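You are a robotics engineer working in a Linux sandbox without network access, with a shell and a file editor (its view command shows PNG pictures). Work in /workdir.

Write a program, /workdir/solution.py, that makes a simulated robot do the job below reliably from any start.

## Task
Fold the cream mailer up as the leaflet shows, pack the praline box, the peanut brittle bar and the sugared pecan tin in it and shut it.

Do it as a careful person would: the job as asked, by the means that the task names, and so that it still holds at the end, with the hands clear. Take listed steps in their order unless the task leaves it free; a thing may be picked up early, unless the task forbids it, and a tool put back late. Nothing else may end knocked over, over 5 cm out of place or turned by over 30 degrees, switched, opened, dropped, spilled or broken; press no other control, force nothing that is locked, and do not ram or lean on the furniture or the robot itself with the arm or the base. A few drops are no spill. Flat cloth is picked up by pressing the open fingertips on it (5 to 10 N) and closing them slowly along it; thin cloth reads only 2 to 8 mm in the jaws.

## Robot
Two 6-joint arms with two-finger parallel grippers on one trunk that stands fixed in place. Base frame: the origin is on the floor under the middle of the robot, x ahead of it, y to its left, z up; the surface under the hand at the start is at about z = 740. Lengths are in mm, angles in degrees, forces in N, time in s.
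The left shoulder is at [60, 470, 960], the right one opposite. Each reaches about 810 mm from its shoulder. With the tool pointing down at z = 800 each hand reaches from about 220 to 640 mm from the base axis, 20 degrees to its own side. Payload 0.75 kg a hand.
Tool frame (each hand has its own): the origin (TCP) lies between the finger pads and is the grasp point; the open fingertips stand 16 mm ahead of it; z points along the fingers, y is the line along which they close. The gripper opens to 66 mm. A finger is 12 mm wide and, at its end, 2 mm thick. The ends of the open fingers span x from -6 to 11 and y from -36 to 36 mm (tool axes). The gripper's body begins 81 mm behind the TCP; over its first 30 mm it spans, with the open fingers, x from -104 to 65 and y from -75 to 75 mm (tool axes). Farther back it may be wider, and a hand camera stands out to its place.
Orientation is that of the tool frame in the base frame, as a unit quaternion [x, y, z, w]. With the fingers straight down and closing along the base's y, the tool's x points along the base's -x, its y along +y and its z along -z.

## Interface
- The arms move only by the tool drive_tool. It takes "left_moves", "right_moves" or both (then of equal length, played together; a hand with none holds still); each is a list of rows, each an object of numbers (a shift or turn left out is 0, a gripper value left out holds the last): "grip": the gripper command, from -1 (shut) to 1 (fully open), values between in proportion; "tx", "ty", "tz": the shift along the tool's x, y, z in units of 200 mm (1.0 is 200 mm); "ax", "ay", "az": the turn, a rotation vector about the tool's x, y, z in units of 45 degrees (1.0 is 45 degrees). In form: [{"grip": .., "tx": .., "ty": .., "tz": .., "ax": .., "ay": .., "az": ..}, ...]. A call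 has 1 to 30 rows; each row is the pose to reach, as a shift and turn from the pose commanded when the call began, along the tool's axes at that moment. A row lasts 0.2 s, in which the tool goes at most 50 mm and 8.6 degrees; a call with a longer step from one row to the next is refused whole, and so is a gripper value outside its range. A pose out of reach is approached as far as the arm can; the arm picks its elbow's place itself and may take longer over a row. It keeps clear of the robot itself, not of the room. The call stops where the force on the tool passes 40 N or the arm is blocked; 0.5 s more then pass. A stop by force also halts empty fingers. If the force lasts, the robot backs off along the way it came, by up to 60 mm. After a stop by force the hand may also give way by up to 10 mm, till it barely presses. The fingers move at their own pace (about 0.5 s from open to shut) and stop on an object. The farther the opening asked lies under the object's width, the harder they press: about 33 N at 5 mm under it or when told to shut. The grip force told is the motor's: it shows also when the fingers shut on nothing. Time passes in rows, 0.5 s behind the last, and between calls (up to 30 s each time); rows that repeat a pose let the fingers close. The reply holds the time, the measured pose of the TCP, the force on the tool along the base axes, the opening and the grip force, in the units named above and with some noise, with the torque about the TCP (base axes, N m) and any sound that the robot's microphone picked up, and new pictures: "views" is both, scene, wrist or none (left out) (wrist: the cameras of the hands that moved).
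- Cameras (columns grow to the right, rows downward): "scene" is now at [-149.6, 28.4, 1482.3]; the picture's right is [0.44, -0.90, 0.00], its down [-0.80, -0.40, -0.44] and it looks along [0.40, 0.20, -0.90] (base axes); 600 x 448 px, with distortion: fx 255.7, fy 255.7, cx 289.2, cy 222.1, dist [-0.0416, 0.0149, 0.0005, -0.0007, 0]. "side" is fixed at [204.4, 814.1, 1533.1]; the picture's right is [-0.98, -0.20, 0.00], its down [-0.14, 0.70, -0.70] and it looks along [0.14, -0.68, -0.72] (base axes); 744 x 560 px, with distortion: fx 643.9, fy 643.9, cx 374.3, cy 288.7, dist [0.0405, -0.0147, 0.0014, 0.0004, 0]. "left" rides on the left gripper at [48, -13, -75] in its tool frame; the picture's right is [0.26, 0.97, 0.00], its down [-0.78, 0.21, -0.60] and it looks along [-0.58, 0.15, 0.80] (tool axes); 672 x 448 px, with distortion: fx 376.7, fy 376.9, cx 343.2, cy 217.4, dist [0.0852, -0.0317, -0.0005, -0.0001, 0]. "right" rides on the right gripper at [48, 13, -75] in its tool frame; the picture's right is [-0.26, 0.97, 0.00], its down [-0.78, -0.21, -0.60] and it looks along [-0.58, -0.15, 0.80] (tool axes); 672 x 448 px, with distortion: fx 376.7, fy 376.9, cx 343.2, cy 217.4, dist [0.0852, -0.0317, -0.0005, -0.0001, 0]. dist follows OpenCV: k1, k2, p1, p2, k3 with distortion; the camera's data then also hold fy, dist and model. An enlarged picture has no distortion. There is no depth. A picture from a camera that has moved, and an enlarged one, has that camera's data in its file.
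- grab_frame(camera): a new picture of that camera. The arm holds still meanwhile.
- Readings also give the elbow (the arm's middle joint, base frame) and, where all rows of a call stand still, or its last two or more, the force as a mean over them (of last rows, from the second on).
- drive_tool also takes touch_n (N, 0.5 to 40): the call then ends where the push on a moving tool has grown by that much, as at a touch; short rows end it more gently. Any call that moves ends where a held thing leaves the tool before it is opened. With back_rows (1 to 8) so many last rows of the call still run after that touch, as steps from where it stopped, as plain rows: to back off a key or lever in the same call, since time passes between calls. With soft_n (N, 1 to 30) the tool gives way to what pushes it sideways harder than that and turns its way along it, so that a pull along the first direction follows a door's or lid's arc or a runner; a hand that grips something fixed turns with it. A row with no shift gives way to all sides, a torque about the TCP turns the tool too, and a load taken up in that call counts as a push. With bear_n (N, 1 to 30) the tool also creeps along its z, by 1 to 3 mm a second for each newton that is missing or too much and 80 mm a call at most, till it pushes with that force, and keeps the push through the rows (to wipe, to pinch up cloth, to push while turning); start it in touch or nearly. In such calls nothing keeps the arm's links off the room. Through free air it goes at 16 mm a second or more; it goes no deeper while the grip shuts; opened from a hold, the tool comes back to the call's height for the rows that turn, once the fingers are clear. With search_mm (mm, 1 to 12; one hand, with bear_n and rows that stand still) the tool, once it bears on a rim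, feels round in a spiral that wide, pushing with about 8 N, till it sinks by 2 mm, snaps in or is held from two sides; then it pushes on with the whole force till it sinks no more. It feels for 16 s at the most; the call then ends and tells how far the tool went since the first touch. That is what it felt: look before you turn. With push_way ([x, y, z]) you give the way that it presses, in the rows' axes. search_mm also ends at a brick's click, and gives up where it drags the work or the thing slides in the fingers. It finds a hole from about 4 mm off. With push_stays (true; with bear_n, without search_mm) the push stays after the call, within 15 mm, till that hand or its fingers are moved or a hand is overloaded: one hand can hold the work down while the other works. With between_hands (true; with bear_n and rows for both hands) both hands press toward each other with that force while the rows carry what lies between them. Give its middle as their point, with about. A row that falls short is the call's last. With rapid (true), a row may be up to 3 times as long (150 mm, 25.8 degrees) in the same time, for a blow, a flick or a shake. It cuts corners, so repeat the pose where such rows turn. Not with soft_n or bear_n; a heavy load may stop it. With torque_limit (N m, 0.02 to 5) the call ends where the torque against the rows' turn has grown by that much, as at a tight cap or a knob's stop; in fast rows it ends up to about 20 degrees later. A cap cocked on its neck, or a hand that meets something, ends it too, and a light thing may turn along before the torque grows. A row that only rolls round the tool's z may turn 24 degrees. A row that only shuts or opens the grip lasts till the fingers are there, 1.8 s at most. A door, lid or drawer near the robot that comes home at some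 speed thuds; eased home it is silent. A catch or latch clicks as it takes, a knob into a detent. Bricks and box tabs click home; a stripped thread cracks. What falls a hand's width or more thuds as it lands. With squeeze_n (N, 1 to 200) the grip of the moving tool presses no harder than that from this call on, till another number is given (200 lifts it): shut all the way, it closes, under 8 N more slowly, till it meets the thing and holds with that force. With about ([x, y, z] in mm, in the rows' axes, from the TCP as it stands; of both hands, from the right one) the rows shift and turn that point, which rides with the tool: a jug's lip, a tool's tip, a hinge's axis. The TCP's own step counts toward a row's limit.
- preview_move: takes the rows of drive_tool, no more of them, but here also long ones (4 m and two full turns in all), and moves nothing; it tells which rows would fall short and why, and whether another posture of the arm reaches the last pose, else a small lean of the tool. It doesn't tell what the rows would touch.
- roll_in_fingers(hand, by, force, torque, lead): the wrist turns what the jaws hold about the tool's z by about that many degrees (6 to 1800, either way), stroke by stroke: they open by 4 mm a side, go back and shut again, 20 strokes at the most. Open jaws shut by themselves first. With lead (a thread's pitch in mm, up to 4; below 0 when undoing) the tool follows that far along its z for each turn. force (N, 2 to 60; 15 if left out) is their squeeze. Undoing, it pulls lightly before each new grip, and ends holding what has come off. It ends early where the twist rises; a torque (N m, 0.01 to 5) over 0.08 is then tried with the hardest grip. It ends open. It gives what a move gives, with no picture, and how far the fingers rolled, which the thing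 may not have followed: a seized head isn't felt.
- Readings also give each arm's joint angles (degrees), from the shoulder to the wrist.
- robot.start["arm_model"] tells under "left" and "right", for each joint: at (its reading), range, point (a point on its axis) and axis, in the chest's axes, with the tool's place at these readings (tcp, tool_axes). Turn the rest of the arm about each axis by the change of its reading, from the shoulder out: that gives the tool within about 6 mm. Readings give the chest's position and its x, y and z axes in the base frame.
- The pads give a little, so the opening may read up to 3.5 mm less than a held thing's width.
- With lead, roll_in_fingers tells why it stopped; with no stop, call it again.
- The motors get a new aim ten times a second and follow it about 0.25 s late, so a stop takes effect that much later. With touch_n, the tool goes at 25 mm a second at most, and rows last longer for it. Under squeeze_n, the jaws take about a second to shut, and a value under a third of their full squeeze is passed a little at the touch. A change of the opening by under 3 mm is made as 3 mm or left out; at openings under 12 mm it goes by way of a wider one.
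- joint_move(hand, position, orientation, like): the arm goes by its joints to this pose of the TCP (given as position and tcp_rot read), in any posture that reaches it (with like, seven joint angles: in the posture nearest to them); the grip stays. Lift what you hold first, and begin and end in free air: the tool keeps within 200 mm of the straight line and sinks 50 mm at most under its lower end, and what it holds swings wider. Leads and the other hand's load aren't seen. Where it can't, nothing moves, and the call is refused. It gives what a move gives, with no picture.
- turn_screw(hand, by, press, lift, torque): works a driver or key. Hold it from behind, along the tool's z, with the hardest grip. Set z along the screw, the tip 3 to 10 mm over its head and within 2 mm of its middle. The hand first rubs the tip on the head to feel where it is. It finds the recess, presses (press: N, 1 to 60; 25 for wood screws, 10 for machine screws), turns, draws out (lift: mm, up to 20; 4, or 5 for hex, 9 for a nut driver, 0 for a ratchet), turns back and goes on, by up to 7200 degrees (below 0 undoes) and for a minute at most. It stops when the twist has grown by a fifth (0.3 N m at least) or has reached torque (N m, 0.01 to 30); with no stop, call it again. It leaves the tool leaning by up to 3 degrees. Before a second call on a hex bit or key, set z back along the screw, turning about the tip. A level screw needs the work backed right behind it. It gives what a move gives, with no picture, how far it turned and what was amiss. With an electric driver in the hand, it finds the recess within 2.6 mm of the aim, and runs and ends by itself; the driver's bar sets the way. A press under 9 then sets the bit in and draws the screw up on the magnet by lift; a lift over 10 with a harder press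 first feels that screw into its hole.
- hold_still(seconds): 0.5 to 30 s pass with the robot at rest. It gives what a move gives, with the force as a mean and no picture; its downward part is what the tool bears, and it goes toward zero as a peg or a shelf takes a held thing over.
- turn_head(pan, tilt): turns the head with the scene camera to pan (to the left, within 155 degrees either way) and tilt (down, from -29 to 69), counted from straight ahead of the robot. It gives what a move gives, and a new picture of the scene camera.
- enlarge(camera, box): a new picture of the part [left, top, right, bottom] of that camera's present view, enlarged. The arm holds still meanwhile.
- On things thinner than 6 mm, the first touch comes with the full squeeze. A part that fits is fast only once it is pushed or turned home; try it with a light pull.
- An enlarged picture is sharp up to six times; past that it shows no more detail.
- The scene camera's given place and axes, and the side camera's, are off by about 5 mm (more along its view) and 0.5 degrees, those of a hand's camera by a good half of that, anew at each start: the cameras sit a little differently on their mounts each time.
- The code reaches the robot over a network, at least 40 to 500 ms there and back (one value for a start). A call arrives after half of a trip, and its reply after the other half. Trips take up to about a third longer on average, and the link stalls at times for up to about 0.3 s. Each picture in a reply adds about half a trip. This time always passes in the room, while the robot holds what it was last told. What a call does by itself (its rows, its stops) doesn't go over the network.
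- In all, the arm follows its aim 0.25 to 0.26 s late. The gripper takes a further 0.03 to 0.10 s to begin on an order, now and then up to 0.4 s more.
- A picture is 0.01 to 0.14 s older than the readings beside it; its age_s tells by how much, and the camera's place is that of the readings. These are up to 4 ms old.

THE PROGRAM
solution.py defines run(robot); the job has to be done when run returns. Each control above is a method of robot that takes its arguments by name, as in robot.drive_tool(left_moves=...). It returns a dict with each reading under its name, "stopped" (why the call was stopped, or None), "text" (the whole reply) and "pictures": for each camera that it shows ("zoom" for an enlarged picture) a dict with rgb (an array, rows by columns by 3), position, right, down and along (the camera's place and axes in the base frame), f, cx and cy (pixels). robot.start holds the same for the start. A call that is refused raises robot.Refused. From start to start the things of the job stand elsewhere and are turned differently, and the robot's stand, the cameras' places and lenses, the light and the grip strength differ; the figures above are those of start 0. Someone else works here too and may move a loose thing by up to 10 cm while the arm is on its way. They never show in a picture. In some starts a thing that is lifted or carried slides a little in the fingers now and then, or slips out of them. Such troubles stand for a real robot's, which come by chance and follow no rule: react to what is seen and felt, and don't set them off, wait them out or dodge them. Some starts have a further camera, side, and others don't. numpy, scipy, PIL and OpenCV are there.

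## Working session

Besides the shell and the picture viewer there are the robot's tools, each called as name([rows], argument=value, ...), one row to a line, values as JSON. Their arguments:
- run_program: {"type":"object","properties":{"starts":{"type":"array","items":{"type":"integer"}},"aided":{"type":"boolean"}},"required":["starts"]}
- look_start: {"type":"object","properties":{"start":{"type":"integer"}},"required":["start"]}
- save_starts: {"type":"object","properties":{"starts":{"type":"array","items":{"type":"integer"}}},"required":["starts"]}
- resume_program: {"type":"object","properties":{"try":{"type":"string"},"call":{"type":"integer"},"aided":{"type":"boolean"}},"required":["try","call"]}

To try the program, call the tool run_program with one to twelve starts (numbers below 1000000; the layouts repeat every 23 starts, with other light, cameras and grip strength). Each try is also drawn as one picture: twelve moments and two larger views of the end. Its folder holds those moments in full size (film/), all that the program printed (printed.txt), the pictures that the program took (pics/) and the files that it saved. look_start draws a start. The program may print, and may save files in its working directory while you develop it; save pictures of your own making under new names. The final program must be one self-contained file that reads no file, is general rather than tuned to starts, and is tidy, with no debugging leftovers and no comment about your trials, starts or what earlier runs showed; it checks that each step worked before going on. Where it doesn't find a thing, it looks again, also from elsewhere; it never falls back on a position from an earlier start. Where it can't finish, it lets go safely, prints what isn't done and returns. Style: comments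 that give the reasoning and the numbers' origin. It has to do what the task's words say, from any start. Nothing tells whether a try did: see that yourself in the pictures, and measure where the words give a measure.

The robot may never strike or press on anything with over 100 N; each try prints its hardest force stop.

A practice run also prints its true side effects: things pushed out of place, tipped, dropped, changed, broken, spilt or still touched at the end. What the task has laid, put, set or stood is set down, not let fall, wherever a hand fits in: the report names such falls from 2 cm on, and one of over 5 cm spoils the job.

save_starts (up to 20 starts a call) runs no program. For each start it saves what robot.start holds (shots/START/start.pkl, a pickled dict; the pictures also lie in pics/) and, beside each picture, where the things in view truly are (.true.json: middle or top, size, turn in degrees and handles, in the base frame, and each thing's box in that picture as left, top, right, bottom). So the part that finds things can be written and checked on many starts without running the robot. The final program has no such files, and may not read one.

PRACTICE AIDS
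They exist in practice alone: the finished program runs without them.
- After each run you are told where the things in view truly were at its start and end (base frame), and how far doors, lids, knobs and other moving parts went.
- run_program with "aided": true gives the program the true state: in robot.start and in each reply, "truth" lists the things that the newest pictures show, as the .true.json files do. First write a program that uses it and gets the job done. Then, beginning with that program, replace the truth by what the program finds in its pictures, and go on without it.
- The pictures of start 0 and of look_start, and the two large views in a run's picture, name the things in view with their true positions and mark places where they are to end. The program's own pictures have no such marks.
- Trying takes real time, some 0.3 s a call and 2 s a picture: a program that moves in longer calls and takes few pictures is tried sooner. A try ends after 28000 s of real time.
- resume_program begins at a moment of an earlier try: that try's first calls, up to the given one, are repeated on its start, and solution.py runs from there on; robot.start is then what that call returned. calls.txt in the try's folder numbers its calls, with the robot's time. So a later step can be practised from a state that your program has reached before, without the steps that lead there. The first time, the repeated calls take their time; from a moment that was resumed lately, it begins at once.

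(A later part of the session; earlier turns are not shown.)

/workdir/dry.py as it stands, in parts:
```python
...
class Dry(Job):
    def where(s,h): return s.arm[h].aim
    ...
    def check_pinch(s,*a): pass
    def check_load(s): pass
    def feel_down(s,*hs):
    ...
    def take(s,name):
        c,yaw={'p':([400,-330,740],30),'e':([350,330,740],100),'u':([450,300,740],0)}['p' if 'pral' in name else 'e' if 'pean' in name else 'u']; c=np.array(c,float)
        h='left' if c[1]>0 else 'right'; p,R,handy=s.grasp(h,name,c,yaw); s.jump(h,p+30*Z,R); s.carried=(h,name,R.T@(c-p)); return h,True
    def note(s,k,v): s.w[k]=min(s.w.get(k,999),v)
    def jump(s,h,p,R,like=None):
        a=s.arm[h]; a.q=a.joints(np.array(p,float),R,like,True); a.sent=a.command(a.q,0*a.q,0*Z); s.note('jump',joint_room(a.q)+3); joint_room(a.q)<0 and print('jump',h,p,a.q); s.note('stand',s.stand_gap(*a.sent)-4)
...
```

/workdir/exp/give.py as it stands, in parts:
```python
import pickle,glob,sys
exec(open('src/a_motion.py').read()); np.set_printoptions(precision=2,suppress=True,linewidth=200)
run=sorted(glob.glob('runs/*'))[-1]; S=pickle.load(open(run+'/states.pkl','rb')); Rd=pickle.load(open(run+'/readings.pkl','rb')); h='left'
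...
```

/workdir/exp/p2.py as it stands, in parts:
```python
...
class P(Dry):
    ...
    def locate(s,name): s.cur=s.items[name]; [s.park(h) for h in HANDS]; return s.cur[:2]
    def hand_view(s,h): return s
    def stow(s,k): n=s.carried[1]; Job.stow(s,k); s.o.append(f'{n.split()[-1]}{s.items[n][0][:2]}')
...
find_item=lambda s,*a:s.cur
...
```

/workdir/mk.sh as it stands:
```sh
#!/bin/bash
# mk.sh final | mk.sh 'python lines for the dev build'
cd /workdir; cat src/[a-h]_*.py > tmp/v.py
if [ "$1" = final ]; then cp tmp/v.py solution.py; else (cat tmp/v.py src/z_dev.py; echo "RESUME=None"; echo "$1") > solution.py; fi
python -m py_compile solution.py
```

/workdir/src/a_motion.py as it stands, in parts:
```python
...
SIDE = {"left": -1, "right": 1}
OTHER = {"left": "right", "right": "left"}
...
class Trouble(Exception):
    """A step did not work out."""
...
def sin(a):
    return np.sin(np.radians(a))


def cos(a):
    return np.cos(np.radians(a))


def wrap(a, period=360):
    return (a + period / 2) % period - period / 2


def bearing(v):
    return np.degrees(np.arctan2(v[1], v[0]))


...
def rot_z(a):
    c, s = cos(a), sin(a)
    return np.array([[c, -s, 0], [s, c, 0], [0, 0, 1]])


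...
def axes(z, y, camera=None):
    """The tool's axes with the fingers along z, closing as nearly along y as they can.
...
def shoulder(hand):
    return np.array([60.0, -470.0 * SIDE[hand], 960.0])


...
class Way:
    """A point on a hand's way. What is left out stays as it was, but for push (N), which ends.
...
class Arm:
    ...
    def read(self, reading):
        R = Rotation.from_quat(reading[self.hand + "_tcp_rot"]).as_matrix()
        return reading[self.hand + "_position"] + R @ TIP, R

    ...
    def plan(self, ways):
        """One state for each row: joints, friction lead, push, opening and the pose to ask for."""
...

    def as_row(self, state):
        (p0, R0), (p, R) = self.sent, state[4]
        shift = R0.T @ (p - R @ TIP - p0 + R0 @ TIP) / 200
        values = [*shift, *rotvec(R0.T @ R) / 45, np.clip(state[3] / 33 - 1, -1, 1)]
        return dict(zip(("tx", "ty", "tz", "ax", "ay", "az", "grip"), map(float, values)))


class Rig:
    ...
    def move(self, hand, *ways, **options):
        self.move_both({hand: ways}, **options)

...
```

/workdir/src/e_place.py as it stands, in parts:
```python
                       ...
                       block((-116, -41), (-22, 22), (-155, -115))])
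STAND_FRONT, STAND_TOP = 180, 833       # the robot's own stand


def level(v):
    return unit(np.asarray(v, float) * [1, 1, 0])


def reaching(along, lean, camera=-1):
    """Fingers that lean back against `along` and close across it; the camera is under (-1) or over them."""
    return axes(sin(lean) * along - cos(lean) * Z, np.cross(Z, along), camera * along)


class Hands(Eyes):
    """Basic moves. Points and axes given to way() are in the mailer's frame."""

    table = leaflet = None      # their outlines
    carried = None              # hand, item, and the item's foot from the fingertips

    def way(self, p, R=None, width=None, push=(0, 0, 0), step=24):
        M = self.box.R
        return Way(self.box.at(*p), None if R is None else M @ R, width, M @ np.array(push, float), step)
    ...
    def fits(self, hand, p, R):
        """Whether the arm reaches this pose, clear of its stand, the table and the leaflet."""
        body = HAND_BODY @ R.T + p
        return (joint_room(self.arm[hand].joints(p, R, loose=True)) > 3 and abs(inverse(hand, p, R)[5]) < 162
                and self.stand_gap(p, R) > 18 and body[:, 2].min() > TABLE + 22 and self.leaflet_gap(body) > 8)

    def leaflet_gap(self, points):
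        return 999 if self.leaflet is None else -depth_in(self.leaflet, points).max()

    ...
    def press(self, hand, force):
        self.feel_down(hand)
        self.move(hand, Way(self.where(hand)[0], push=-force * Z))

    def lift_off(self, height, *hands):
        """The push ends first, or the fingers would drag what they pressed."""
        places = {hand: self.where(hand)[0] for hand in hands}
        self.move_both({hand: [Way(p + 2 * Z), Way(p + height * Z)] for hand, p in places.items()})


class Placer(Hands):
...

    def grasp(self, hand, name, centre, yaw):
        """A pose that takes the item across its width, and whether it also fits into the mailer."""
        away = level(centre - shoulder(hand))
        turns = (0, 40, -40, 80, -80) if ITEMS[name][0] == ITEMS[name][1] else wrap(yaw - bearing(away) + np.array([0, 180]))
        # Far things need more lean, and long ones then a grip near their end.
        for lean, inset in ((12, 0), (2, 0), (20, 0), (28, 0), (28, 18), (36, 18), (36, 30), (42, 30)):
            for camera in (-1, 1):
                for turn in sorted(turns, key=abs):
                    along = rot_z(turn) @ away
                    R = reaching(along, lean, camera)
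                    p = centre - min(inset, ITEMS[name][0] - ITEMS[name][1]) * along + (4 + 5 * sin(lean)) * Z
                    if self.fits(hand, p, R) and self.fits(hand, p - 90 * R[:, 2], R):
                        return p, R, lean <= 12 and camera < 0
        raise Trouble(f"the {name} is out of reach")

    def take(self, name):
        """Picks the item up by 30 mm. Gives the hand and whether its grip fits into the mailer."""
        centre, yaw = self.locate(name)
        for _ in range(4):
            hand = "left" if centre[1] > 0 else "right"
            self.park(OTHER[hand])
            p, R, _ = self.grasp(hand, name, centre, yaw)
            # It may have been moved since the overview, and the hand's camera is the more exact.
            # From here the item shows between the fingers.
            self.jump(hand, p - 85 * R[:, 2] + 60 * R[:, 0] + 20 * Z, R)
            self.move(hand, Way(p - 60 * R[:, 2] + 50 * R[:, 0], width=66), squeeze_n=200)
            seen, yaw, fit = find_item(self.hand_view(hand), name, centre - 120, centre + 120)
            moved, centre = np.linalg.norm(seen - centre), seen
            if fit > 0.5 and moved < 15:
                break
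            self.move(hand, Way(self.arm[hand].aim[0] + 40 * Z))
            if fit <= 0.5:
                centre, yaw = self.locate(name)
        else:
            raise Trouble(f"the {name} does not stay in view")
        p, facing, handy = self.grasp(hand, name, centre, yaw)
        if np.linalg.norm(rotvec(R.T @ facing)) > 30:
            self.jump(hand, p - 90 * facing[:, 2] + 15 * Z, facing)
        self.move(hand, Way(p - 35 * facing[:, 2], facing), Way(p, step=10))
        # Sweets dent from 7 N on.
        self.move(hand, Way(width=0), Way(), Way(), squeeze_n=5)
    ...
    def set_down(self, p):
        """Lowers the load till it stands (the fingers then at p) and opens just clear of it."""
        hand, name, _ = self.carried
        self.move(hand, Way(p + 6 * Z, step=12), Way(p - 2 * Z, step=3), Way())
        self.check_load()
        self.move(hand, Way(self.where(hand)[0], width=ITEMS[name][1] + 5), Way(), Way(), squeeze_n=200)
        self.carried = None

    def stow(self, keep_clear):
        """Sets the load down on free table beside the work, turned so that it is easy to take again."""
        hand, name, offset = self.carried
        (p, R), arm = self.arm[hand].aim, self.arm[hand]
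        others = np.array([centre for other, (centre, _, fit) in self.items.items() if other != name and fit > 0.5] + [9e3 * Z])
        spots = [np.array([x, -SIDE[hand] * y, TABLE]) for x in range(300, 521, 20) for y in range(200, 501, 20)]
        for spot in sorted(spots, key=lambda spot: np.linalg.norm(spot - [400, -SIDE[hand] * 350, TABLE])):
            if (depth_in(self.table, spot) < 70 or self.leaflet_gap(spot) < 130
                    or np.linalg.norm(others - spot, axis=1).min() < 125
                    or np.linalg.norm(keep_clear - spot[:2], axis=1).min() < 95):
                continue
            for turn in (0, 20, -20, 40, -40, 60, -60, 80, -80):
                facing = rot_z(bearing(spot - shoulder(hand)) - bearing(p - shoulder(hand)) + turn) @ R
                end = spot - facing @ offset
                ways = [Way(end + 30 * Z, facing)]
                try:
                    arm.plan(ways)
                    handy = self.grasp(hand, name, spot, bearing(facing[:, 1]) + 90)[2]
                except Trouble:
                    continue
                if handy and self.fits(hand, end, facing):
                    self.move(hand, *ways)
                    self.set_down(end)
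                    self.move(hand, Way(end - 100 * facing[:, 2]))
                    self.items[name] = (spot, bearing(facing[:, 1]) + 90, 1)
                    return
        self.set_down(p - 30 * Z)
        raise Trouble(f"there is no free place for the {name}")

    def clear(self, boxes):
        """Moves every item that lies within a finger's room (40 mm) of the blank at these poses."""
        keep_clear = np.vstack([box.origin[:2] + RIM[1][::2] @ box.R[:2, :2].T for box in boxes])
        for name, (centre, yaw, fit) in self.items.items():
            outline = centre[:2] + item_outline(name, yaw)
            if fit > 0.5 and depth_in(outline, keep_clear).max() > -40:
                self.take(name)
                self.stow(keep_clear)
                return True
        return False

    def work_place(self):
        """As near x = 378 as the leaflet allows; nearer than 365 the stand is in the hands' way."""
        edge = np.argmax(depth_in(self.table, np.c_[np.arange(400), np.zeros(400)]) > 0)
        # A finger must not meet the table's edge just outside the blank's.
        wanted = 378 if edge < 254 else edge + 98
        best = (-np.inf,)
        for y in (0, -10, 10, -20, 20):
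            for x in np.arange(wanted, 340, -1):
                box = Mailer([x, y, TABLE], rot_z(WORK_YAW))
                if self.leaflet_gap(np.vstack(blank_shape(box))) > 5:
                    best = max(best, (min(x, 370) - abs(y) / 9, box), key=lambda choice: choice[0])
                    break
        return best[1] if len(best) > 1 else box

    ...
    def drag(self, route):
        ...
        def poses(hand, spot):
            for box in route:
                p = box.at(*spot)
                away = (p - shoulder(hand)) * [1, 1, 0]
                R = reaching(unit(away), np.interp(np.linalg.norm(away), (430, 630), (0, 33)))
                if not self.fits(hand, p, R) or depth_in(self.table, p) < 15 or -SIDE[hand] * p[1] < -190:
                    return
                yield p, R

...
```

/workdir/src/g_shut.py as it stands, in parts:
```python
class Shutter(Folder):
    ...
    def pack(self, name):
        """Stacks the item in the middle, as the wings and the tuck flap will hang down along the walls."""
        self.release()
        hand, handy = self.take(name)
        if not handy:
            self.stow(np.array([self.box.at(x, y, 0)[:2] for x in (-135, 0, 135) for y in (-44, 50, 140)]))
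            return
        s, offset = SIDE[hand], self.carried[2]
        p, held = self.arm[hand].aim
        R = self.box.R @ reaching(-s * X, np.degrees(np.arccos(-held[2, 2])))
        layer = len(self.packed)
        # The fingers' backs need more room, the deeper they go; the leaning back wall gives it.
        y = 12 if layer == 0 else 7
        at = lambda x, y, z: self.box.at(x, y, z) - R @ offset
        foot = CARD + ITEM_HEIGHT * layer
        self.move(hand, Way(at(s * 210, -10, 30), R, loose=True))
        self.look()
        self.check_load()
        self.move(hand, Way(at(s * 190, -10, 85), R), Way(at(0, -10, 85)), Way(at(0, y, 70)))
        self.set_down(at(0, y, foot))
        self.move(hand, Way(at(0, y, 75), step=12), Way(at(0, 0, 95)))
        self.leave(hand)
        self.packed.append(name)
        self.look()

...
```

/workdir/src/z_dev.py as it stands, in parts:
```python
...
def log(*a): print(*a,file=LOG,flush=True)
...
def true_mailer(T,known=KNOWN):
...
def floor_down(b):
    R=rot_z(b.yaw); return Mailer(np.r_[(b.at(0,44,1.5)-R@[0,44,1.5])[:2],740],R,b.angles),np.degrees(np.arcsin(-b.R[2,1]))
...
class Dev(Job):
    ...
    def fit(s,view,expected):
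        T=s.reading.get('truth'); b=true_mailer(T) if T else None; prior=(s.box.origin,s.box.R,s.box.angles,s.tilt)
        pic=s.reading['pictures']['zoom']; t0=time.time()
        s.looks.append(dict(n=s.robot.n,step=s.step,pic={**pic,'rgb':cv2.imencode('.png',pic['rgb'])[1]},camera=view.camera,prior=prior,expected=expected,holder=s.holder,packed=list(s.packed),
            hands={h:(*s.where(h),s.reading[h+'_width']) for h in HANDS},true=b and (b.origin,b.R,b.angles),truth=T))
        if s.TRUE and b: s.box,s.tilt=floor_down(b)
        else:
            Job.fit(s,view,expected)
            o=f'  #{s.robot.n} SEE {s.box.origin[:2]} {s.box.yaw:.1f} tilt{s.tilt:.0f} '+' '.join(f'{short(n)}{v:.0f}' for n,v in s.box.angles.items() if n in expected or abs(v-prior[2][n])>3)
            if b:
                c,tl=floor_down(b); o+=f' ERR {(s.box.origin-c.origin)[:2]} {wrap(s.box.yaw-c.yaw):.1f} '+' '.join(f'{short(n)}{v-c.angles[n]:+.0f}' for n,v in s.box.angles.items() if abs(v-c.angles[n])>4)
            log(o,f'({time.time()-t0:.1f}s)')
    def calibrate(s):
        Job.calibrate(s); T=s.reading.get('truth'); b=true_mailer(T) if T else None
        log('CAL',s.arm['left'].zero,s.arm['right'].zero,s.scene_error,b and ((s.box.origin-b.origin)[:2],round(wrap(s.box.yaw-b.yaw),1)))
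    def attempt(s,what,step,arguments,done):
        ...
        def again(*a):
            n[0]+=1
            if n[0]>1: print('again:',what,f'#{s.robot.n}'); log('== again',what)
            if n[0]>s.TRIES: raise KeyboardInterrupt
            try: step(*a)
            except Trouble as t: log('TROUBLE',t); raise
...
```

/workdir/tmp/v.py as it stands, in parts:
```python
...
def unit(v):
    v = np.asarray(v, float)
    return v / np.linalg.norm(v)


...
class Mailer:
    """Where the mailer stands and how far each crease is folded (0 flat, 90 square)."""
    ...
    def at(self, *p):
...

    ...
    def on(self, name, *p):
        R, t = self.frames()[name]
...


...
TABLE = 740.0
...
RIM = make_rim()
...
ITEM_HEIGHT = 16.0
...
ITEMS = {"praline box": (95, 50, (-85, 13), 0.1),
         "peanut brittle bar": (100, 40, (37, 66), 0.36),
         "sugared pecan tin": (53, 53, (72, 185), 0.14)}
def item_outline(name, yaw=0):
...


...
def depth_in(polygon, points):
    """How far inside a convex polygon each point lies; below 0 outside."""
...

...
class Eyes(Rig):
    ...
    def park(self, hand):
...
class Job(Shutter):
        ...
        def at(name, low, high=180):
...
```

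```bash
cd /workdir; python - <<'E'
s=open('src/e_place.py').read()
a=s.index('    def grasp(self'); b=s.index('    def check_load')
s=s[:a]+'''    def grasp(self, hand, name, centre, yaw):
        """A pose that takes the item across its width, steep enough to go into the mailer; or None."""
        away = level(centre - shoulder(hand))
        turns = (0, 40, -40, 80, -80) if ITEMS[name][0] == ITEMS[name][1] else wrap(yaw - bearing(away) + np.array([0, 180]))
        for lean in (12, 2):
            for turn in sorted(turns, key=abs):
                R = reaching(rot_z(turn) @ away, lean)
                p = centre + (4 + 5 * sin(lean)) * Z
                if abs(turn) < 115 and all(self.fits(hand, p + R @ [x, 0, z], R) for x, z in ((0, 0), (0, -50), (60, -105))):
                    return p, R
        return None

    def pull(self, hand, centre):
        """Slides an item that cannot be gripped where it lies toward the middle of the hand's reach."""
        start = centre + ITEM_HEIGHT * Z
        way = level(EASY * [1, -SIDE[hand], 1] - centre)
        for lean in (10, 25, 40, 0):
            R = reaching(level(centre - shoulder(hand)), lean)
            if all(self.fits(hand, p, R) for p in (start, start + 70 * Z, start + 80 * way)):
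                break
        else:
            raise Trouble("an item lies out of reach")
        self.jump(hand, start + 70 * Z, R)
        self.move(hand, Way(start + 10 * Z, width=0), Way())
        self.press(hand, 4)
        self.move(hand, Way(self.where(hand)[0] + 80 * way, push=2 * way - 4 * Z, step=8))
        self.lift_off(60, hand)

    def take(self, name):
        """Picks the item up by 30 mm."""
        centre, yaw = self.locate(name)
        for _ in range(6):
            hand = "left" if centre[1] > 0 else "right"
            self.park(OTHER[hand])
            pose = self.grasp(hand, name, centre, yaw)
            if pose:
                # It may have been moved since the overview, and the hand's camera is the more exact.
                # From here the item shows between the fingers.
                p, R = pose
                self.jump(hand, p + R @ [60, 0, -105], R)
                self.move(hand, Way(p + R @ [50, 0, -60], width=66), squeeze_n=200)
                seen, turned, fit = find_item(self.hand_view(hand), name, centre - 120, centre + 120)
                if fit > 0.5 and np.linalg.norm(seen - centre) < 15 and abs(wrap(turned - yaw, 180)) < 10:
                    break
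                self.move(hand, Way(p + R @ [60, 0, -105]))
            else:
                self.pull(hand, centre)
            centre, yaw = self.locate(name)
        else:
            raise Trouble(f"the {name} does not come to lie where it can be taken")
        p, R = p + seen - centre, rot_z(wrap(turned - yaw, 180)) @ R
        self.move(hand, Way(p - 35 * R[:, 2], R), Way(p, step=10))
        # Sweets dent from 7 N on.
        self.move(hand, Way(width=0), Way(), Way(), squeeze_n=5)
        self.carried = (hand, name, R.T @ (seen - p))
        self.check_load()
        self.move(hand, Way(p + 30 * Z, step=12))
        self.check_load()

'''+s[b:]
a=s.index('    def stow(self'); b=s.index('    def work_place')
s=s[:a]+'''    def stow(self, keep_clear):
        """Sets the load down on free table beside the work, turned so that it is easy to take again."""
        hand, name, offset = self.carried
        (p, R), easy = self.arm[hand].aim, EASY * [1, -SIDE[hand], 1]
        others = np.array([centre for other, (centre, _, fit) in self.items.items() if other != name and fit > 0.5] + [9e3 * Z])
        spots = [easy + [x, y, 0] for x in range(-100, 121, 20) for y in range(-160, 161, 20)]
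        for spot in sorted(spots, key=lambda spot: np.linalg.norm(spot - easy)):
            if (depth_in(self.table, spot) < 70 or self.leaflet_gap(spot) < 130
                    or np.linalg.norm(others - spot, axis=1).min() < 125):
                continue
            for turn in (0, 20, -20, 40, -40, 60, -60, 80, -80):
                facing = rot_z(bearing(spot - shoulder(hand)) - bearing(p - shoulder(hand)) + turn) @ R
                end, yaw = spot - facing @ offset, bearing(facing[:, 1]) + 90
                if (item_gap(name, spot, yaw, keep_clear) > 55 and self.grasp(hand, name, spot, yaw)
                        and self.arm[hand].reaches(Way(end + 30 * Z, facing), Way(end))):
                    self.move(hand, Way(end + 30 * Z, facing))
                    self.set_down(end)
                    self.move(hand, Way(end - 100 * facing[:, 2]))
                    self.items[name] = (spot, yaw, 1)
                    return
        raise Trouble(f"there is no free place for the {name}")

    def clear(self, boxes):
        """Moves an item that lies within a finger's room (40 mm) of the blank at these poses, if any does."""
        keep_clear = np.vstack([box.origin[:2] + RIM[1][::2] @ box.R[:2, :2].T for box in boxes])
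        for name, (centre, yaw, fit) in self.items.items():
            if fit > 0.5 and item_gap(name, centre, yaw, keep_clear) < 40:
                self.take(name)
                self.stow(keep_clear)
                return True
        return False

'''+s[b:]
s=s.replace('''# the robot's own stand
''','''# the robot's own stand
EASY = np.array([400, 350, TABLE])      # beside the work, in the middle of the left hand's reach
''')
s=s.replace('''class Hands(Eyes):''','''def item_gap(name, centre, yaw, points):
    return -depth_in(centre[:2] + item_outline(name, yaw), points).max()


class Hands(Eyes):''')
s=s.replace('''axes(sin(lean) * along - cos(lean) * Z, np.cross(Z, along), camera * along)''','''axes(sin(lean) * along - cos(lean) * Z, np.cross(Z, along), -along)''').replace('def reaching(along, lean, camera=-1):','def reaching(along, lean):').replace('the camera is under (-1) or over them.','the camera is under them.')
open('src/e_place.py','w').write(s)
s=open('src/a_motion.py').read()
s=s.replace('''    def as_row(self''','''    def reaches(self, *ways):
        try:
            return bool(self.plan(ways))
        except Trouble:
            return False

    def as_row(self''')
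open('src/a_motion.py','w').write(s)
s=open('src/g_shut.py').read()
a=s.index('        hand, handy = self.take'); b=s.index('        p, held =')
s=s[:a]+'''        self.take(name)
        hand, _, offset = self.carried
        s = SIDE[hand]
'''+s[b:]
open('src/g_shut.py','w').write(s)
s=open('src/z_dev.py').read()
s=s.replace("if s.TRUE and b: s.box,s.tilt=floor_down(b)","if s.TRUE and b: s.box,s.tilt=floor_down(b)")
s=s.replace("T=s.reading.get('truth'); b=true_mailer(T) if T else None; prior","T=s.reading.get('truth'); b=true_mailer(T) if T else None; b=b and Mailer(s.G[0]@b.origin+s.G[1],s.G[0]@b.R,b.angles); prior")
s=s.replace("        log('CAL'","        if b: G=s.box.R@b.R.T; s.G=(G,s.box.origin-G@b.origin)\n        log('CAL'")
open('src/z_dev.py','w').write(s)
s=open('dry.py').read()
s=s.replace("p,R,handy=s.grasp(h,name,c,yaw)","p,R=s.grasp(h,name,c,yaw)").replace("; return h,True","")
open('dry.py','w').write(s)
s=open('exp/p2.py').read()
s=s.replace("    def hand_view","    def pull(s,h,c):\n        Job.pull(s,h,c); k=[k for k,v in s.items.items() if v[0] is c][0]; s.items[k]=(c+75*level(EASY*[1,-SIDE[h],1]-c),*s.items[k][1:]); s.o.append('pull')\n    def hand_view")
open('exp/p2.py','w').write(s)
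E
./mk.sh ''; python exp/p2.py
```

```text
0 217 103.0 bar[ 400. -350.] an item lies out of reach {} 0s
1 217 -70.0 bar[ 440. -410.] -90 [378.  -0.] ok ok ok {} 0s
2 270 -55.0 box[400. 350.] tin[ 400. -350.] -90 [369.  -0.] ok pull ok ok {} 0s
3 217 -96.0 an item lies out of reach {} 0s
4 270 -94.0 -90 [369.   0.] ok ok ok {} 0s
5 217 -109.0 -90 [378.  -0.] ok ok ok {} 0s
6 217 -109.0 bar[ 400. -350.] tin[ 360. -470.] -90 [378.   0.] ok ok ok {} 0s
7 217 -52.0 bar[ 440. -430.] tin[ 360. -330.] -90 [378.  -0.] ok ok ok {} 0s
8 217 -82.0 tin[ 400. -350.] -90 [378.   0.] ok ok ok {} 0s
9 270 -64.0 box[400. 350.] tin[ 340. -430.] -90 [369.  -0.] ok ok ok {} 1s
10 217 -91.0 box[440. 390.] bar[ 360. -390.] -90 [378.  -0.] ok ok ok {} 0s
11 217 -98.0 bar[ 400. -370.] -90 [378.  -0.] ok ok ok {} 0s
12 217 -104.0 box[400. 350.] -90 [378.  -0.] ok ok ok {} 0s
13 270 -88.0 an item lies out of reach {} 0s
14 217 -97.0 bar[ 300. -470.] -90 [378.   0.] pull ok ok ok {} 0s
15 217 31.0 box[400. 350.] bar[ 360. -310.] -90 [368.   0.] ok ok ok {} 0s
16 217 -168.0 bar[ 400. -350.] tin[ 360. -470.] -90 [378.  -0.] ok ok ok {} 0s
17 217 -110.0 box[400. 350.] bar[ 380. -490.] -90 [378.  -0.] ok ok ok {} 1s
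18 217 139.0 box[400. 350.] bar[ 400. -470.] tin[ 520. -430.] -123 -90 [378.  -0.] ok ok ok {} 2s
19 217 -102.0 bar[ 340. -390.] -90 [378.   0.] ok ok ok {} 0s
20 217 -81.0 bar[ 400. -350.] -90 [374.  -0.] ok ok ok {} 0s
21 217 -127.0 box[400. 350.] -90 [378.   0.] ok ok ok {} 0s
22 217 -100.0 bar[ 400. -350.] -90 [368.  -0.] ok ok an item lies out of reach {} 0s
```

```bash
cd /workdir; python - <<'E'
s=open('src/e_place.py').read()
s=s.replace("turns = (0, 40, -40, 80, -80) if","turns = range(-140, 141, 20) if").replace("if abs(turn) < 115 and all(","if all(")
a=s.index('        way = level(EASY'); b=s.index('        self.move(hand, Way(start + 10 * Z, width=0)')
s=s[:a]+'''        way = level(EASY * [1, -SIDE[hand], 1] - centre)
        R, end = pressing(hand, start), pressing(hand, start + 80 * way)
        if not self.fits(hand, start, R):
            raise Trouble("an item lies out of reach")
        self.jump(hand, start + 70 * Z, R)
'''+s[b:]
s=s.replace("Way(self.where(hand)[0] + 80 * way, push","Way(self.where(hand)[0] + 80 * way, end, push")
s=s.replace('''                away = (p - shoulder(hand)) * [1, 1, 0]
                R = reaching(unit(away), np.interp(np.linalg.norm(away), (430, 630), (0, 33)))
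''','''                R = pressing(hand, p)
''')
s=s.replace('''def item_gap(''','''def pressing(hand, p):
    """Shut fingers that press at p; they lean the more, the farther they have to reach."""
    away = (p - shoulder(hand)) * [1, 1, 0]
    return reaching(unit(away), np.interp(np.linalg.norm(away), (430, 690), (0, 43)))


def item_gap(''')
open('src/e_place.py','w').write(s)
s=open('src/g_shut.py').read()
s=s.replace('''        self.move(hand, Way(at(s * 210, -10, 30), R, loose=True))
''','''        beside = at(s * 210, -10, 30)
        # On the way there the wrist must roll the way round that keeps off its stop.
        rolls = [bearing(q - shoulder(hand)) + wrap(bearing(-A[:, 0]) - bearing(q - shoulder(hand))) for q, A in ((p, held), (beside, R))]
        self.move(hand, Way((p + beside) / 2, rot_z((rolls[1] - rolls[0]) / 2) @ held), Way(beside, R))
''')
open('src/g_shut.py','w').write(s)
E
./mk.sh ''; python exp/p2.py '[0,2,3,13,14,21,22]'
```

```text
0 217 103.0 bar[ 400. -350.] tin[ 360. -470.] -138 -90 [378.   0.] ok ok ok {} 1s
2 270 -55.0 box[400. 350.] tin[ 400. -350.] -90 [369.  -0.] ok pull ok ok {} 0s
3 217 -96.0 pull bar[ 400. -430.] -90 [378.   0.] ok ok ok {} 0s
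13 270 -88.0 pull pull bar[ 400. -350.] -90 [369.  -0.] ok ok ok {} 0s
14 217 -97.0 bar[ 300. -470.] -90 [378.   0.] pull ok ok ok {} 0s
21 217 -127.0 box[400. 350.] -90 [378.   0.] ok ok ok {} 0s
22 217 -100.0 bar[ 400. -350.] -90 [368.  -0.] ok ok ok {} 0s
```

```bash
cd /workdir; ./mk.sh 'Dev.TRIES=2'
```

```text
(no output)
```

run_program(starts=[4,15,0], aided=true)

```text
start 4: the program ran to its end; ended at 532 s after 335 calls; force stops 0; side effects: gift box front is still touched; picture: runs/060_start4/film.png
truly, at the start (base frame, mm): cream mailer middle [353.0, -24.0, 741.0], turned -94.0 degrees; praline box middle [559.0, 249.0, 748.0], turned 8.0 degrees; cream mailer inside top [357.0, -25.0, 743.0], turned -94.0 degrees; peanut brittle bar middle [391.0, -324.0, 748.0], turned 33.0 degrees; sugared pecan tin middle [629.0, -235.0, 748.0], turned 49.0 degrees; cream mailer right outer wall middle [345.0, -149.0, 741.0], turned to -0.0 degrees (shut 90.0, open 0.0); cream mailer right wall top middle [343.0, -184.0, 741.0], turned to -0.0 degrees (shut 90.0, open 0.0); cream mailer right front ear middle [273.0, -128.0, 741.0], turned to -0.0 degrees (shut 90.0, open 0.0); cream mailer right inner wall middle [341.0, -218.0, 741.0], turned to -0.0 degrees (shut 90.0, open 0.0); cream mailer right back ear middle [420.0, -138.0, 741.0], turned to 0.0 degrees (shut 90.0, open 0.0); cream mailer left front ear middle [287.0, 89.0, 741.0], turned to -0.0 degrees (shut 90.0, open 0.0); cream mailer front wall middle [278.0, -20.0, 741.0], turned to -0.0 degrees (shut 90.0, open 0.0); cream mailer left outer wall middle [361.0, 100.0, 741.0], turned to -0.0 degrees (shut 90.0, open 0.0); cream mailer left wall top middle [363.0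, 135.0, 741.0], turned to -0.0 degrees (shut 90.0, open 0.0); cream mailer back wall middle [429.0, -29.0, 741.0], turned to -0.0 degrees (shut 90.0, open 0.0); cream mailer left inner wall middle [366.0, 169.0, 741.0], turned to -0.0 degrees (shut 90.0, open 0.0)
truly, at the end (base frame, mm): cream mailer middle [380.0, -1.0, 742.0], turned -91.0 degrees; praline box middle [559.0, 249.0, 748.0], turned 8.0 degrees; cream mailer inside top [384.0, -1.0, 743.0], turned -91.0 degrees; peanut brittle bar middle [391.0, -324.0, 748.0], turned 33.0 degrees; sugared pecan tin middle [629.0, -235.0, 748.0], turned 49.0 degrees; cream mailer left front ear middle [356.0, 93.0, 772.0], turned to 81.2 degrees (shut 90.0, open 0.0); cream mailer front wall middle [335.0, 0.0, 773.0], turned to 89.3 degrees (shut 90.0, open 0.0); cream mailer left back ear middle [417.0, 92.0, 776.0], turned to 80.1 degrees (shut 90.0, open 0.0); cream mailer left outer wall middle [382.0, 124.0, 742.0], turned to 0.1 degrees (shut 90.0, open 0.0); cream mailer back wall middle [434.0, -1.0, 772.0], turned to 71.9 degrees (shut 90.0, open 0.0); cream mailer left wall top middle [382.0, 159.0, 742.0], turned to 0.1 degrees (shut 90.0, open 0.0); cream mailer left lid wing middle [458.0, 103.0, 841.0], turned to 0.0 degrees (shut 90.0, open 0.0); cream mailer lid middle [456.0, -2.0, 842.0], turned to 0.5 degrees (shut 90.0, open 0.0); cream mailer right front ear middle [353.0, -93.0, 772.0], turned to 80.3 degrees (shut 90.0, open 0.0); cream mailer left inner wall middle [383.0, 193.0, 742.0], turned to -0.0 degrees (shut 90.0, open 0.0); cream mailer right back ear middle [414.0, -95.0, 776.0], turned to 78.7 degrees (shut 90.0, open 0.0)
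truly, parts that move: cream mailer right outer wall turns from 90 (shut) to 0 (open) degrees: -0 at the start, -0 to 24.3 on the way, 6.9 at the end; cream mailer right wall top turns from 90 (shut) to 0 (open) degrees: -0 at the start, -0 to 10.1 on the way, 0.8 at the end; cream mailer right front ear turns from 90 (shut) to 0 (open) degrees: -0 at the start, -6.3 to 138.1 on the way, 80.3 at the end; cream mailer right inner wall turns from 90 (shut) to 0 (open) degrees: -0 at the start, -0 to 9.1 on the way, 0.9 at the end; cream mailer right back ear turns from 90 (shut) to 0 (open) degrees: 0 at the start, -1.2 to 135.8 on the way, 78.7 at the end; cream mailer left front ear turns from 90 (shut) to 0 (open) degrees: -0 at the start, -6.3 to 139.6 on the way, 81.2 at the end; cream mailer front wall turns from 90 (shut) to 0 (open) degrees: -0 at the start, -0 to 137.9 on the way, 89.3 at the end; cream mailer left outer wall turns from 90 (shut) to 0 (open) degrees: -0 at the start, -0 to 2.6 on the way, 0.1 at the end
again: crease the back wall #99
again: crease the front wall #163
again: crease the right side #314
again: crease the right side #335
stopped at crease the right side

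start 15: the program ran to its end; ended at 361 s after 301 calls; force stops 0; side effects: gift box is still touched; picture: runs/060_start15/film.png
truly, at the start (base frame, mm): cream mailer middle [421.0, -22.0, 742.0], turned 31.0 degrees; praline box middle [407.0, 278.0, 748.0], turned 45.0 degrees; cream mailer inside top [418.0, -18.0, 743.0], turned 31.0 degrees; peanut brittle bar middle [431.0, -278.0, 748.0], turned 109.0 degrees; sugared pecan tin middle [423.0, -422.0, 748.0], turned -123.0 degrees; cream mailer lid middle [343.0, 106.0, 742.0], turned to 0.0 degrees (shut 90.0, open 0.0); cream mailer back wall middle [381.0, 43.0, 741.0], turned to 0.0 degrees (shut 90.0, open 0.0); cream mailer left front ear middle [366.0, -141.0, 742.0], turned to -0.0 degrees (shut 90.0, open 0.0); cream mailer left lid wing middle [254.0, 51.0, 742.0], turned to 0.0 degrees (shut 90.0, open 0.0); cream mailer tuck flap middle [306.0, 166.0, 742.0], turned to -0.0 degrees (shut 90.0, open 0.0); cream mailer left back ear middle [289.0, -15.0, 741.0], turned to 0.0 degrees (shut 90.0, open 0.0); cream mailer left wall top middle [284.0, -105.0, 742.0], turned to 0.0 degrees (shut 90.0, open 0.0); cream mailer left outer wall middle [314.0, -86.0, 742.0], turned to 0.0 degrees (shut 90.0, open 0.0); cream mailer right lid wing middle [433.0, 160.0, 742.0], turned to 0.0 degrees (shut 90.0, open 0.0); cream mailer left inner wall middle [255.0, -122.0, 742.0], turned to 0.0 degrees (shut 90.0, open 0.0); cream mailer right back ear middle [475.0, 98.0, 741.0], turned to -0.0 degrees (shut 90.0, open 0.0)
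truly, at the end (base frame, mm): cream mailer middle [382.0, -9.0, 741.0], turned -90.0 degrees; praline box middle [394.0, 339.0, 748.0], turned 70.0 degrees; cream mailer inside top [386.0, -9.0, 743.0], turned -90.0 degrees; peanut brittle bar middle [349.0, -315.0, 748.0], turned 170.0 degrees; sugared pecan tin middle [423.0, -422.0, 748.0], turned -123.0 degrees; cream mailer back wall middle [451.0, -9.0, 761.0], turned to 38.6 degrees (shut 90.0, open 0.0); cream mailer front wall middle [308.0, -9.0, 749.0], turned to 14.0 degrees (shut 90.0, open 0.0); cream mailer right outer wall middle [382.0, -134.0, 742.0], turned to 0.3 degrees (shut 90.0, open 0.0); cream mailer right back ear middle [449.0, -118.0, 760.0], turned to 0.1 degrees (shut 90.0, open 0.0); cream mailer right front ear middle [309.0, -117.0, 749.0], turned to 0.0 degrees (shut 90.0, open 0.0); cream mailer lid middle [508.0, -9.0, 807.0], turned to 0.3 degrees (shut 90.0, open 0.0); cream mailer left back ear middle [450.0, 100.0, 760.0], turned to 0.1 degrees (shut 90.0, open 0.0); cream mailer left outer wall middle [382.0, 116.0, 742.0], turned to 0.2 degrees (shut 90.0, open 0.0); cream mailer right wall top middle [381.0, -169.0, 742.0], turned to 0.1 degrees (shut 90.0, open 0.0); cream mailer left front ear middle [309.0, 100.0, 749.0], turned to 0.0 degrees (shut 90.0, open 0.0); cream mailer right lid wing middle [507.0, -114.0, 807.0], turned to 0.1 degrees (shut 90.0, open 0.0)
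truly, parts that move: cream mailer lid turns from 90 (shut) to 0 (open) degrees: 0 at the start, 0 to 0.4 on the way, 0.3 at the end; cream mailer back wall turns from 90 (shut) to 0 (open) degrees: 0 at the start, 0 to 77.8 on the way, 38.6 at the end; cream mailer left front ear turns from 90 (shut) to 0 (open) degrees: -0 at the start, -0 to -0 on the way, 0 at the end; cream mailer left lid wing turns from 90 (shut) to 0 (open) degrees: 0 at the start, 0 to 0.1 on the way, 0.1 at the end; cream mailer tuck flap turns from 90 (shut) to 0 (open) degrees: -0 at the start, -0 to -0 on the way, 0 at the end; cream mailer left back ear turns from 90 (shut) to 0 (open) degrees: 0 at the start, 0 to 0.1 on the way, 0.1 at the end; cream mailer left wall top turns from 90 (shut) to 0 (open) degrees: 0 at the start, 0 to 0.2 on the way, 0.2 at the end; cream mailer left outer wall turns from 90 (shut) to 0 (open) degrees: 0 at the start, 0 to 3.1 on the way, 0.2 at the end
again: crease the back wall #210
again: crease the front wall #280
again: crease the front wall #301
stopped at crease the front wall

start 0: the program ran to its end; ended at 377 s after 318 calls; force stops 0; side effects: gift box is still touched; picture: runs/060_start0/film.png
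truly, at the start (base frame, mm): cream mailer middle [423.0, 87.0, 741.0], turned 103.0 degrees; praline box middle [403.0, 437.0, 748.0], turned 63.0 degrees; cream mailer inside top [419.0, 86.0, 743.0], turned 103.0 degrees; peanut brittle bar middle [350.0, -135.0, 748.0], turned -164.0 degrees; sugared pecan tin middle [234.0, -153.0, 748.0], turned -90.0 degrees; cream mailer left back ear middle [375.0, -35.0, 741.0], turned to 0.0 degrees (shut 90.0, open 0.0); cream mailer left lid wing middle [301.0, -48.0, 741.0], turned to 0.0 degrees (shut 90.0, open 0.0); cream mailer left outer wall middle [450.0, -35.0, 741.0], turned to -0.0 degrees (shut 90.0, open 0.0); cream mailer left wall top middle [458.0, -69.0, 741.0], turned to -0.0 degrees (shut 90.0, open 0.0); cream mailer back wall middle [349.0, 70.0, 741.0], turned to -0.0 degrees (shut 90.0, open 0.0); cream mailer lid middle [277.0, 54.0, 741.0], turned to -0.0 degrees (shut 90.0, open 0.0); cream mailer left inner wall middle [465.0, -102.0, 741.0], turned to -0.0 degrees (shut 90.0, open 0.0); cream mailer right outer wall middle [396.0, 209.0, 741.0], turned to -0.0 degrees (shut 90.0, open 0.0); cream mailer right back ear middle [327.0, 177.0, 741.0], turned to 0.0 degrees (shut 90.0, open 0.0); cream mailer right wall top middle [388.0, 243.0, 741.0], turned to -0.0 degrees (shut 90.0, open 0.0); cream mailer right inner wall middle [381.0, 276.0, 741.0], turned to -0.0 degrees (shut 90.0, open 0.0)
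truly, at the end (base frame, mm): cream mailer middle [384.0, 0.0, 741.0], turned -93.0 degrees; praline box middle [403.0, 437.0, 748.0], turned 63.0 degrees; cream mailer inside top [388.0, 0.0, 743.0], turned -93.0 degrees; peanut brittle bar middle [390.0, -353.0, 748.0], turned 167.0 degrees; sugared pecan tin middle [517.0, -357.0, 748.0], turned -137.0 degrees; cream mailer back wall middle [453.0, -4.0, 761.0], turned to 38.6 degrees (shut 90.0, open 0.0); cream mailer front wall middle [310.0, 4.0, 749.0], turned to 14.2 degrees (shut 90.0, open 0.0); cream mailer right outer wall middle [378.0, -125.0, 742.0], turned to 0.3 degrees (shut 90.0, open 0.0); cream mailer right back ear middle [446.0, -112.0, 760.0], turned to 0.1 degrees (shut 90.0, open 0.0); cream mailer right front ear middle [306.0, -105.0, 749.0], turned to 0.1 degrees (shut 90.0, open 0.0); cream mailer lid middle [510.0, -7.0, 807.0], turned to 0.3 degrees (shut 90.0, open 0.0); cream mailer right wall top middle [376.0, -160.0, 742.0], turned to 0.2 degrees (shut 90.0, open 0.0); cream mailer left back ear middle [457.0, 105.0, 760.0], turned to 0.0 degrees (shut 90.0, open 0.0); cream mailer left outer wall middle [390.0, 125.0, 742.0], turned to 0.2 degrees (shut 90.0, open 0.0); cream mailer left front ear middle [317.0, 112.0, 749.0], turned to 0.0 degrees (shut 90.0, open 0.0); cream mailer right lid wing middle [504.0, -111.0, 807.0], turned to 0.2 degrees (shut 90.0, open 0.0)
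truly, parts that move: cream mailer left back ear turns from 90 (shut) to 0 (open) degrees: 0 at the start, 0 to 0.1 on the way, 0 at the end; cream mailer left lid wing turns from 90 (shut) to 0 (open) degrees: 0 at the start, 0 to 0.1 on the way, 0.1 at the end; cream mailer left outer wall turns from 90 (shut) to 0 (open) degrees: -0 at the start, -0 to 3.7 on the way, 0.2 at the end; cream mailer left wall top turns from 90 (shut) to 0 (open) degrees: -0 at the start, -0 to 0.1 on the way, 0.1 at the end; cream mailer back wall turns from 90 (shut) to 0 (open) degrees: -0 at the start, -0 to 77.9 on the way, 38.6 at the end; cream mailer lid turns from 90 (shut) to 0 (open) degrees: -0 at the start, -0 to 0.4 on the way, 0.3 at the end; cream mailer left inner wall turns from 90 (shut) to 0 (open) degrees: -0 at the start, -0 to -0 on the way, 0 at the end; cream mailer right outer wall turns from 90 (shut) to 0 (open) degrees: -0 at the start, -0 to 4.4 on the way, 0.3 at the end
again: crease the back wall #227
again: crease the front wall #297
again: crease the front wall #318
stopped at crease the front wall
```

```bash
cd /workdir; sed -n '/== .*crease the back/,/fold the front wall up/p' runs/060_start4/log.txt | cut -c1-130 | grep -v "leave\|enter"; sed -n '/== .*crease the front/,$p' runs/060_start15/log.txt | cut -c1-130 | grep -v "leave\|enter" | head -24
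```

```text
== #65 t65 crease the back wall
  #71 feel_down R 40,70,4 e-2,1,4 w0 | 
  #73 press R 40,70,3 e-0,0,-0 w0 | 
  #79 scoop L -16,-75,5 e-1,-1,-1 w66 | 
  #81 scoop L -16,-75,12 e-1,-1,-2 w66 | mailer[364  0  3 -90  2] b=2
  #83 scoop L -15,-79,8 e0,-0,-0 w66 | 
  #85 scoop L -16,-74,5 e-1,-0,-1 w66 | 
  #89 scoop L -13,47,152 e2,-4,-3 w66 | mailer[399  0 44 -91 76] b=76
  #92 crease_back L -15,-54,115 e0,0,-1 w66 | mailer[377  0 32 -91 43] b=42 f=1
== again crease the back wall
  #105 feel_down R 41,70,4 e-1,1,4 w0 | 
  #107 press R 41,70,3 e-0,0,-0 w0 | 
  #113 scoop L -19,-67,6 e-4,7,-1 w66 | mailer[366  1  8 -91  8] b=8
  #115 scoop L -19,-65,15 e-4,9,1 w66 | mailer[367  1 13 -91 14] b=14
  #117 scoop L -15,-76,9 e-0,3,1 w66 | mailer[366  1  9 -91 10] b=10
  #119 scoop L -20,-67,6 e-5,7,-1 w66 | mailer[366  1  8 -91  8]
  #123 scoop L -13,46,152 e2,-4,-3 w66 | mailer[400  1 45 -91 78] b=78 f=4
  #126 crease_back L -15,-54,116 e0,-0,-1 w66 | mailer[377  1 32 -91 43] b=43 f=1
== #133 t187 crease the front wall
  #139 hold_floor R 12,4,11 e0,0,0 w66 | mailer[364  1  3 -91  2] b=40 ro=1
  #141 feel_down R 10,5,5 e-2,1,5 w66 | mailer[365  3  1 -91  0] lo=0
  #143 press R 10,5,5 e0,0,-0 w66 | 
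  #149 scoop L -23,-75,6 e-1,-1,-1 w66 | 
  #151 scoop L -23,-75,12 e-1,-1,-2 w66 | f=7
  #153 scoop L -22,-78,9 e-0,1,-0 w66 | f=1
  #155 scoop L -23,-75,6 e-1,-1,-1 w66 | 
  #157 scoop L -21,-55,55 e1,-12,-6 w66 | mailer[370 -1  2 -91  0] f=7
  #159 crease_front L -22,-80,38 e0,-0,-0 w66 | 
== again crease the front wall
  #168 scoop L -24,-73,7 e-2,1,-1 w66 | 
  #170 scoop L -23,-72,15 e-1,2,-1 w66 | f=13
  #172 scoop L -22,-79,10 e-0,1,-1 w66 | f=9
  #174 scoop L -24,-72,8 e-2,2,-1 w66 | 
  #176 scoop L -23,-54,54 e-1,-10,-9 w66 | mailer[372 -1  1 -92  0] f=16
  #178 crease_front L -22,-79,41 e0,1,0 w66 | 
== #182 t255 fold the front wall up
== #248 t294 crease the front wall
  #254 hold_floor R 12,4,11 e-0,1,0 w66 | mailer[373 -7  2 -89  1] b=39 lo=1
  #256 feel_down R 9,5,3 e-3,2,4 w66 | mailer[374 -5  1 -89  0]
  #258 press R 10,5,3 e0,0,-0 w66 | 
  #264 feel_down L -23,-80,9 e-1,0,2 w66 | 
  #266 scoop L -21,-74,9 e1,-0,1 w66 | 
  #268 scoop L -20,-74,14 e2,-0,-1 w66 | f=5
  #270 scoop L -23,-80,10 e-1,-0,-1 w66 | f=1
  #272 scoop L -22,-74,9 e0,0,0 w66 | 
  #274 scoop L -21,-61,52 e1,-18,-10 w66 | mailer[378 -7  1 -89  0] f=11 ro=0
  #276 crease_front L -22,-80,40 e-0,-0,-1 w66 | 
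== again crease the front wall
  #285 feel_down L -22,-82,9 e0,-1,2 w66 | 
  #287 scoop L -23,-70,9 e-1,5,0 w66 | 
  #289 scoop L -22,-69,16 e-0,6,0 w66 | f=17
  #291 scoop L -21,-78,11 e1,1,1 w66 | f=13
  #293 scoop L -23,-68,9 e-1,6,0 w66 | 
  #295 scoop L -24,-57,49 e-2,-14,-13 w66 | mailer[382 -9  2 -90  0]
  #297 crease_front L -22,-80,41 e-0,0,1 w66 | 
== again crease the front wall
END t361 real 650
```

```bash
cd /workdir; grep -n "^TIP" runs/057_start4/solution.py; sed -n '/#92 /,/#105 /p' runs/060_start4/log.txt | cut -c1-130; sed -n '/== .*fold the front wall up/,$p' runs/060_start4/log.txt | cut -c1-140 | grep -v "leave.*| $\|enter.*| $"; sed -n 60,125p runs/060_start4/calls.txt | grep -v preview | cut -c1-60 | tr '\n' ';'
```

```text
71:TIP = np.array([2.5, 0.0, 15.0])        # middle of the fingertips' ends, from the TCP
  #92 crease_back L -15,-54,115 e0,0,-1 w66 | mailer[377  0 32 -91 43] b=42 f=1
  #94 leave R 230,71,110 e-0,1,0 w0 | mailer[376  0 31 -91 41]
  #97 leave L -230,-54,150 e0,0,-0 w66 | 
== again crease the back wall
  #103 enter R 42,70,13 e-0,1,2 w0 | 
  #105 feel_down R 41,70,4 e-1,1,4 w0 | 
== #182 t255 fold the front wall up
  #184 lift_off R 13,4,12 e0,-1,-1 w66 | 
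  #186 hold_floor_back R 20,24,11 e0,1,0 w0 | 
  #188 feel_down R 19,23,3 e-1,0,3 w0 | 
  #190 press R 19,24,3 e-0,0,-0 w0 | 
  #196 fold_front L -18,2,35 e5,-10,-2 w40 | f=136
  #197 hold_ rfe=-6 lfe=-6
  #199 fold_front L -21,-33,60 e1,-2,0 w66 | f=82 lfe=-1 rfe=-1
== #203 t296 fold the back wall up
  #208 fold_back L -62,129,97 e-0,2,0 w2 | b=47 D=2
  #213 fold_back L -61,-59,80 e1,-1,2 w2 | mailer[371 -5  1 -92  0] D=7 lbe=-3 b=138
  #214 hold_ D=5 lbe=-8 b=140
  #216 fold_back L -61,55,130 e1,0,2 w2 | mailer[373 -3  2 -92  0] D=1 lbe=-1 b=84
  #218 fold_back L -158,56,128 e-1,1,-0 w50 | b=82
== #222 t340 fold the left back ear in
  #228 hold_wall R 45,-43,38 e0,1,0 w2 | mailer[375 -3  2 -92  0] f=88
  #230 hold_wall R 45,-43,38 e-0,1,-0 w2 | 
  #236 fold_ear L -67,19,24 e2,-3,1 w0 | lbe=136 b=72
  #237 hold_ lbe=138
  #239 fold_ear L -165,0,25 e0,0,0 w0 | lbe=80
== #243 t376 fold the left front ear in
  #248 fold_ear L -70,-18,24 e-1,4,1 w0 | lfe=139
  #251 fold_ear L -165,-0,25 e0,-0,-0 w0 | lfe=81
== #255 t403 fold the right back ear in
  #257 release R 46,-44,37 e0,1,-0 w30 | f=82
  #266 hold_wall L -45,-44,39 e0,1,1 w2 | mailer[377 -2  2 -92  0] f=88
  #268 hold_wall L -45,-44,38 e-0,0,-1 w2 | 
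  #274 fold_ear R 67,19,24 e-2,-3,0 w0 | rbe=134
  #277 fold_ear R 165,-0,24 e0,-0,-1 w0 | rbe=79
== #281 t448 fold the right front ear in
  #286 fold_ear R 70,-18,24 e1,4,1 w0 | rfe=137
  #289 fold_ear R 164,-0,26 e-1,-0,1 w0 | rfe=80
== #293 t474 crease the right side
  #298 feel_down R 198,-25,9 e2,-3,2 w66 | 
  #300 scoop R 191,-22,10 e0,-0,1 w66 | 
  #302 scoop R 190,-22,15 e0,0,-1 w66 | 
  #304 scoop R 195,-21,10 e-0,1,-0 w66 | mailer[379 -1  2 -91  0]
  #306 scoop R 190,-23,10 e-1,-1,1 w66 | 
  #308 scoop R 171,-22,73 e-2,0,1 w66 | ri=9 rT=10 ro=21
  #310 crease_side R 201,-23,34 e0,-1,1 w66 | ri=0 rT=0 ro=4
== again crease the right side
  #319 feel_down R 196,-24,9 e-0,-2,2 w66 | 
  #321 scoop R 188,-25,8 e-2,-3,-0 w66 | 
  #323 scoop R 188,-24,17 e-2,-2,1 w66 | ro=7
  #325 scoop R 195,-22,10 e0,-0,0 w66 | 
  #327 scoop R 186,-25,9 e-4,-3,1 w66 | 
  #329 scoop R 170,-23,74 e-3,-1,1 w66 | ri=7 rT=8 ro=24
  #331 crease_side R 201,-23,33 e-0,-1,0 w66 | ri=1 rT=1 ro=7
== again crease the right side
END t532 real 1038
60 61.1 s drive_tool;61 62.9 s joint_move;62 64.7 s joint_move;63 64.8 s enlarge;64 65.2 s enlarge;65 65.5 s enlarge;66 65.9 s enlarge;67 67.8 s joint_move;69 71.5 s drive_tool;71 73.1 s drive_tool;73 74.6 s drive_tool;74 74.7 s enlarge;75 76.7 s joint_move;77 80.6 s drive_tool;79 82.9 s drive_tool;81 85.0 s drive_tool;83 86.7 s drive_tool;85 88.5 s drive_tool;87 95.2 s drive_tool;89 98.9 s drive_tool;90 109.5 s hold_still;92 113.6 s drive_tool;94 118.4 s drive_tool;95 120.2 s joint_move;97 124.5 s drive_tool;98 126.3 s joint_move;99 126.4 s enlarge;100 126.6 s enlarge;101 128.5 s joint_move;103 132.2 s drive_tool;105 133.8 s drive_tool;107 135.3 s drive_tool;108 135.4 s enlarge;109 137.4 s joint_move;111 141.3 s drive_tool;113 143.7 s drive_tool;115 145.8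 s drive_tool;117 147.5 s drive_tool;119 149.2 s drive_tool;121 156.0 s drive_tool;123 160.0 s drive_tool;124 170.6 s hold_still;
```

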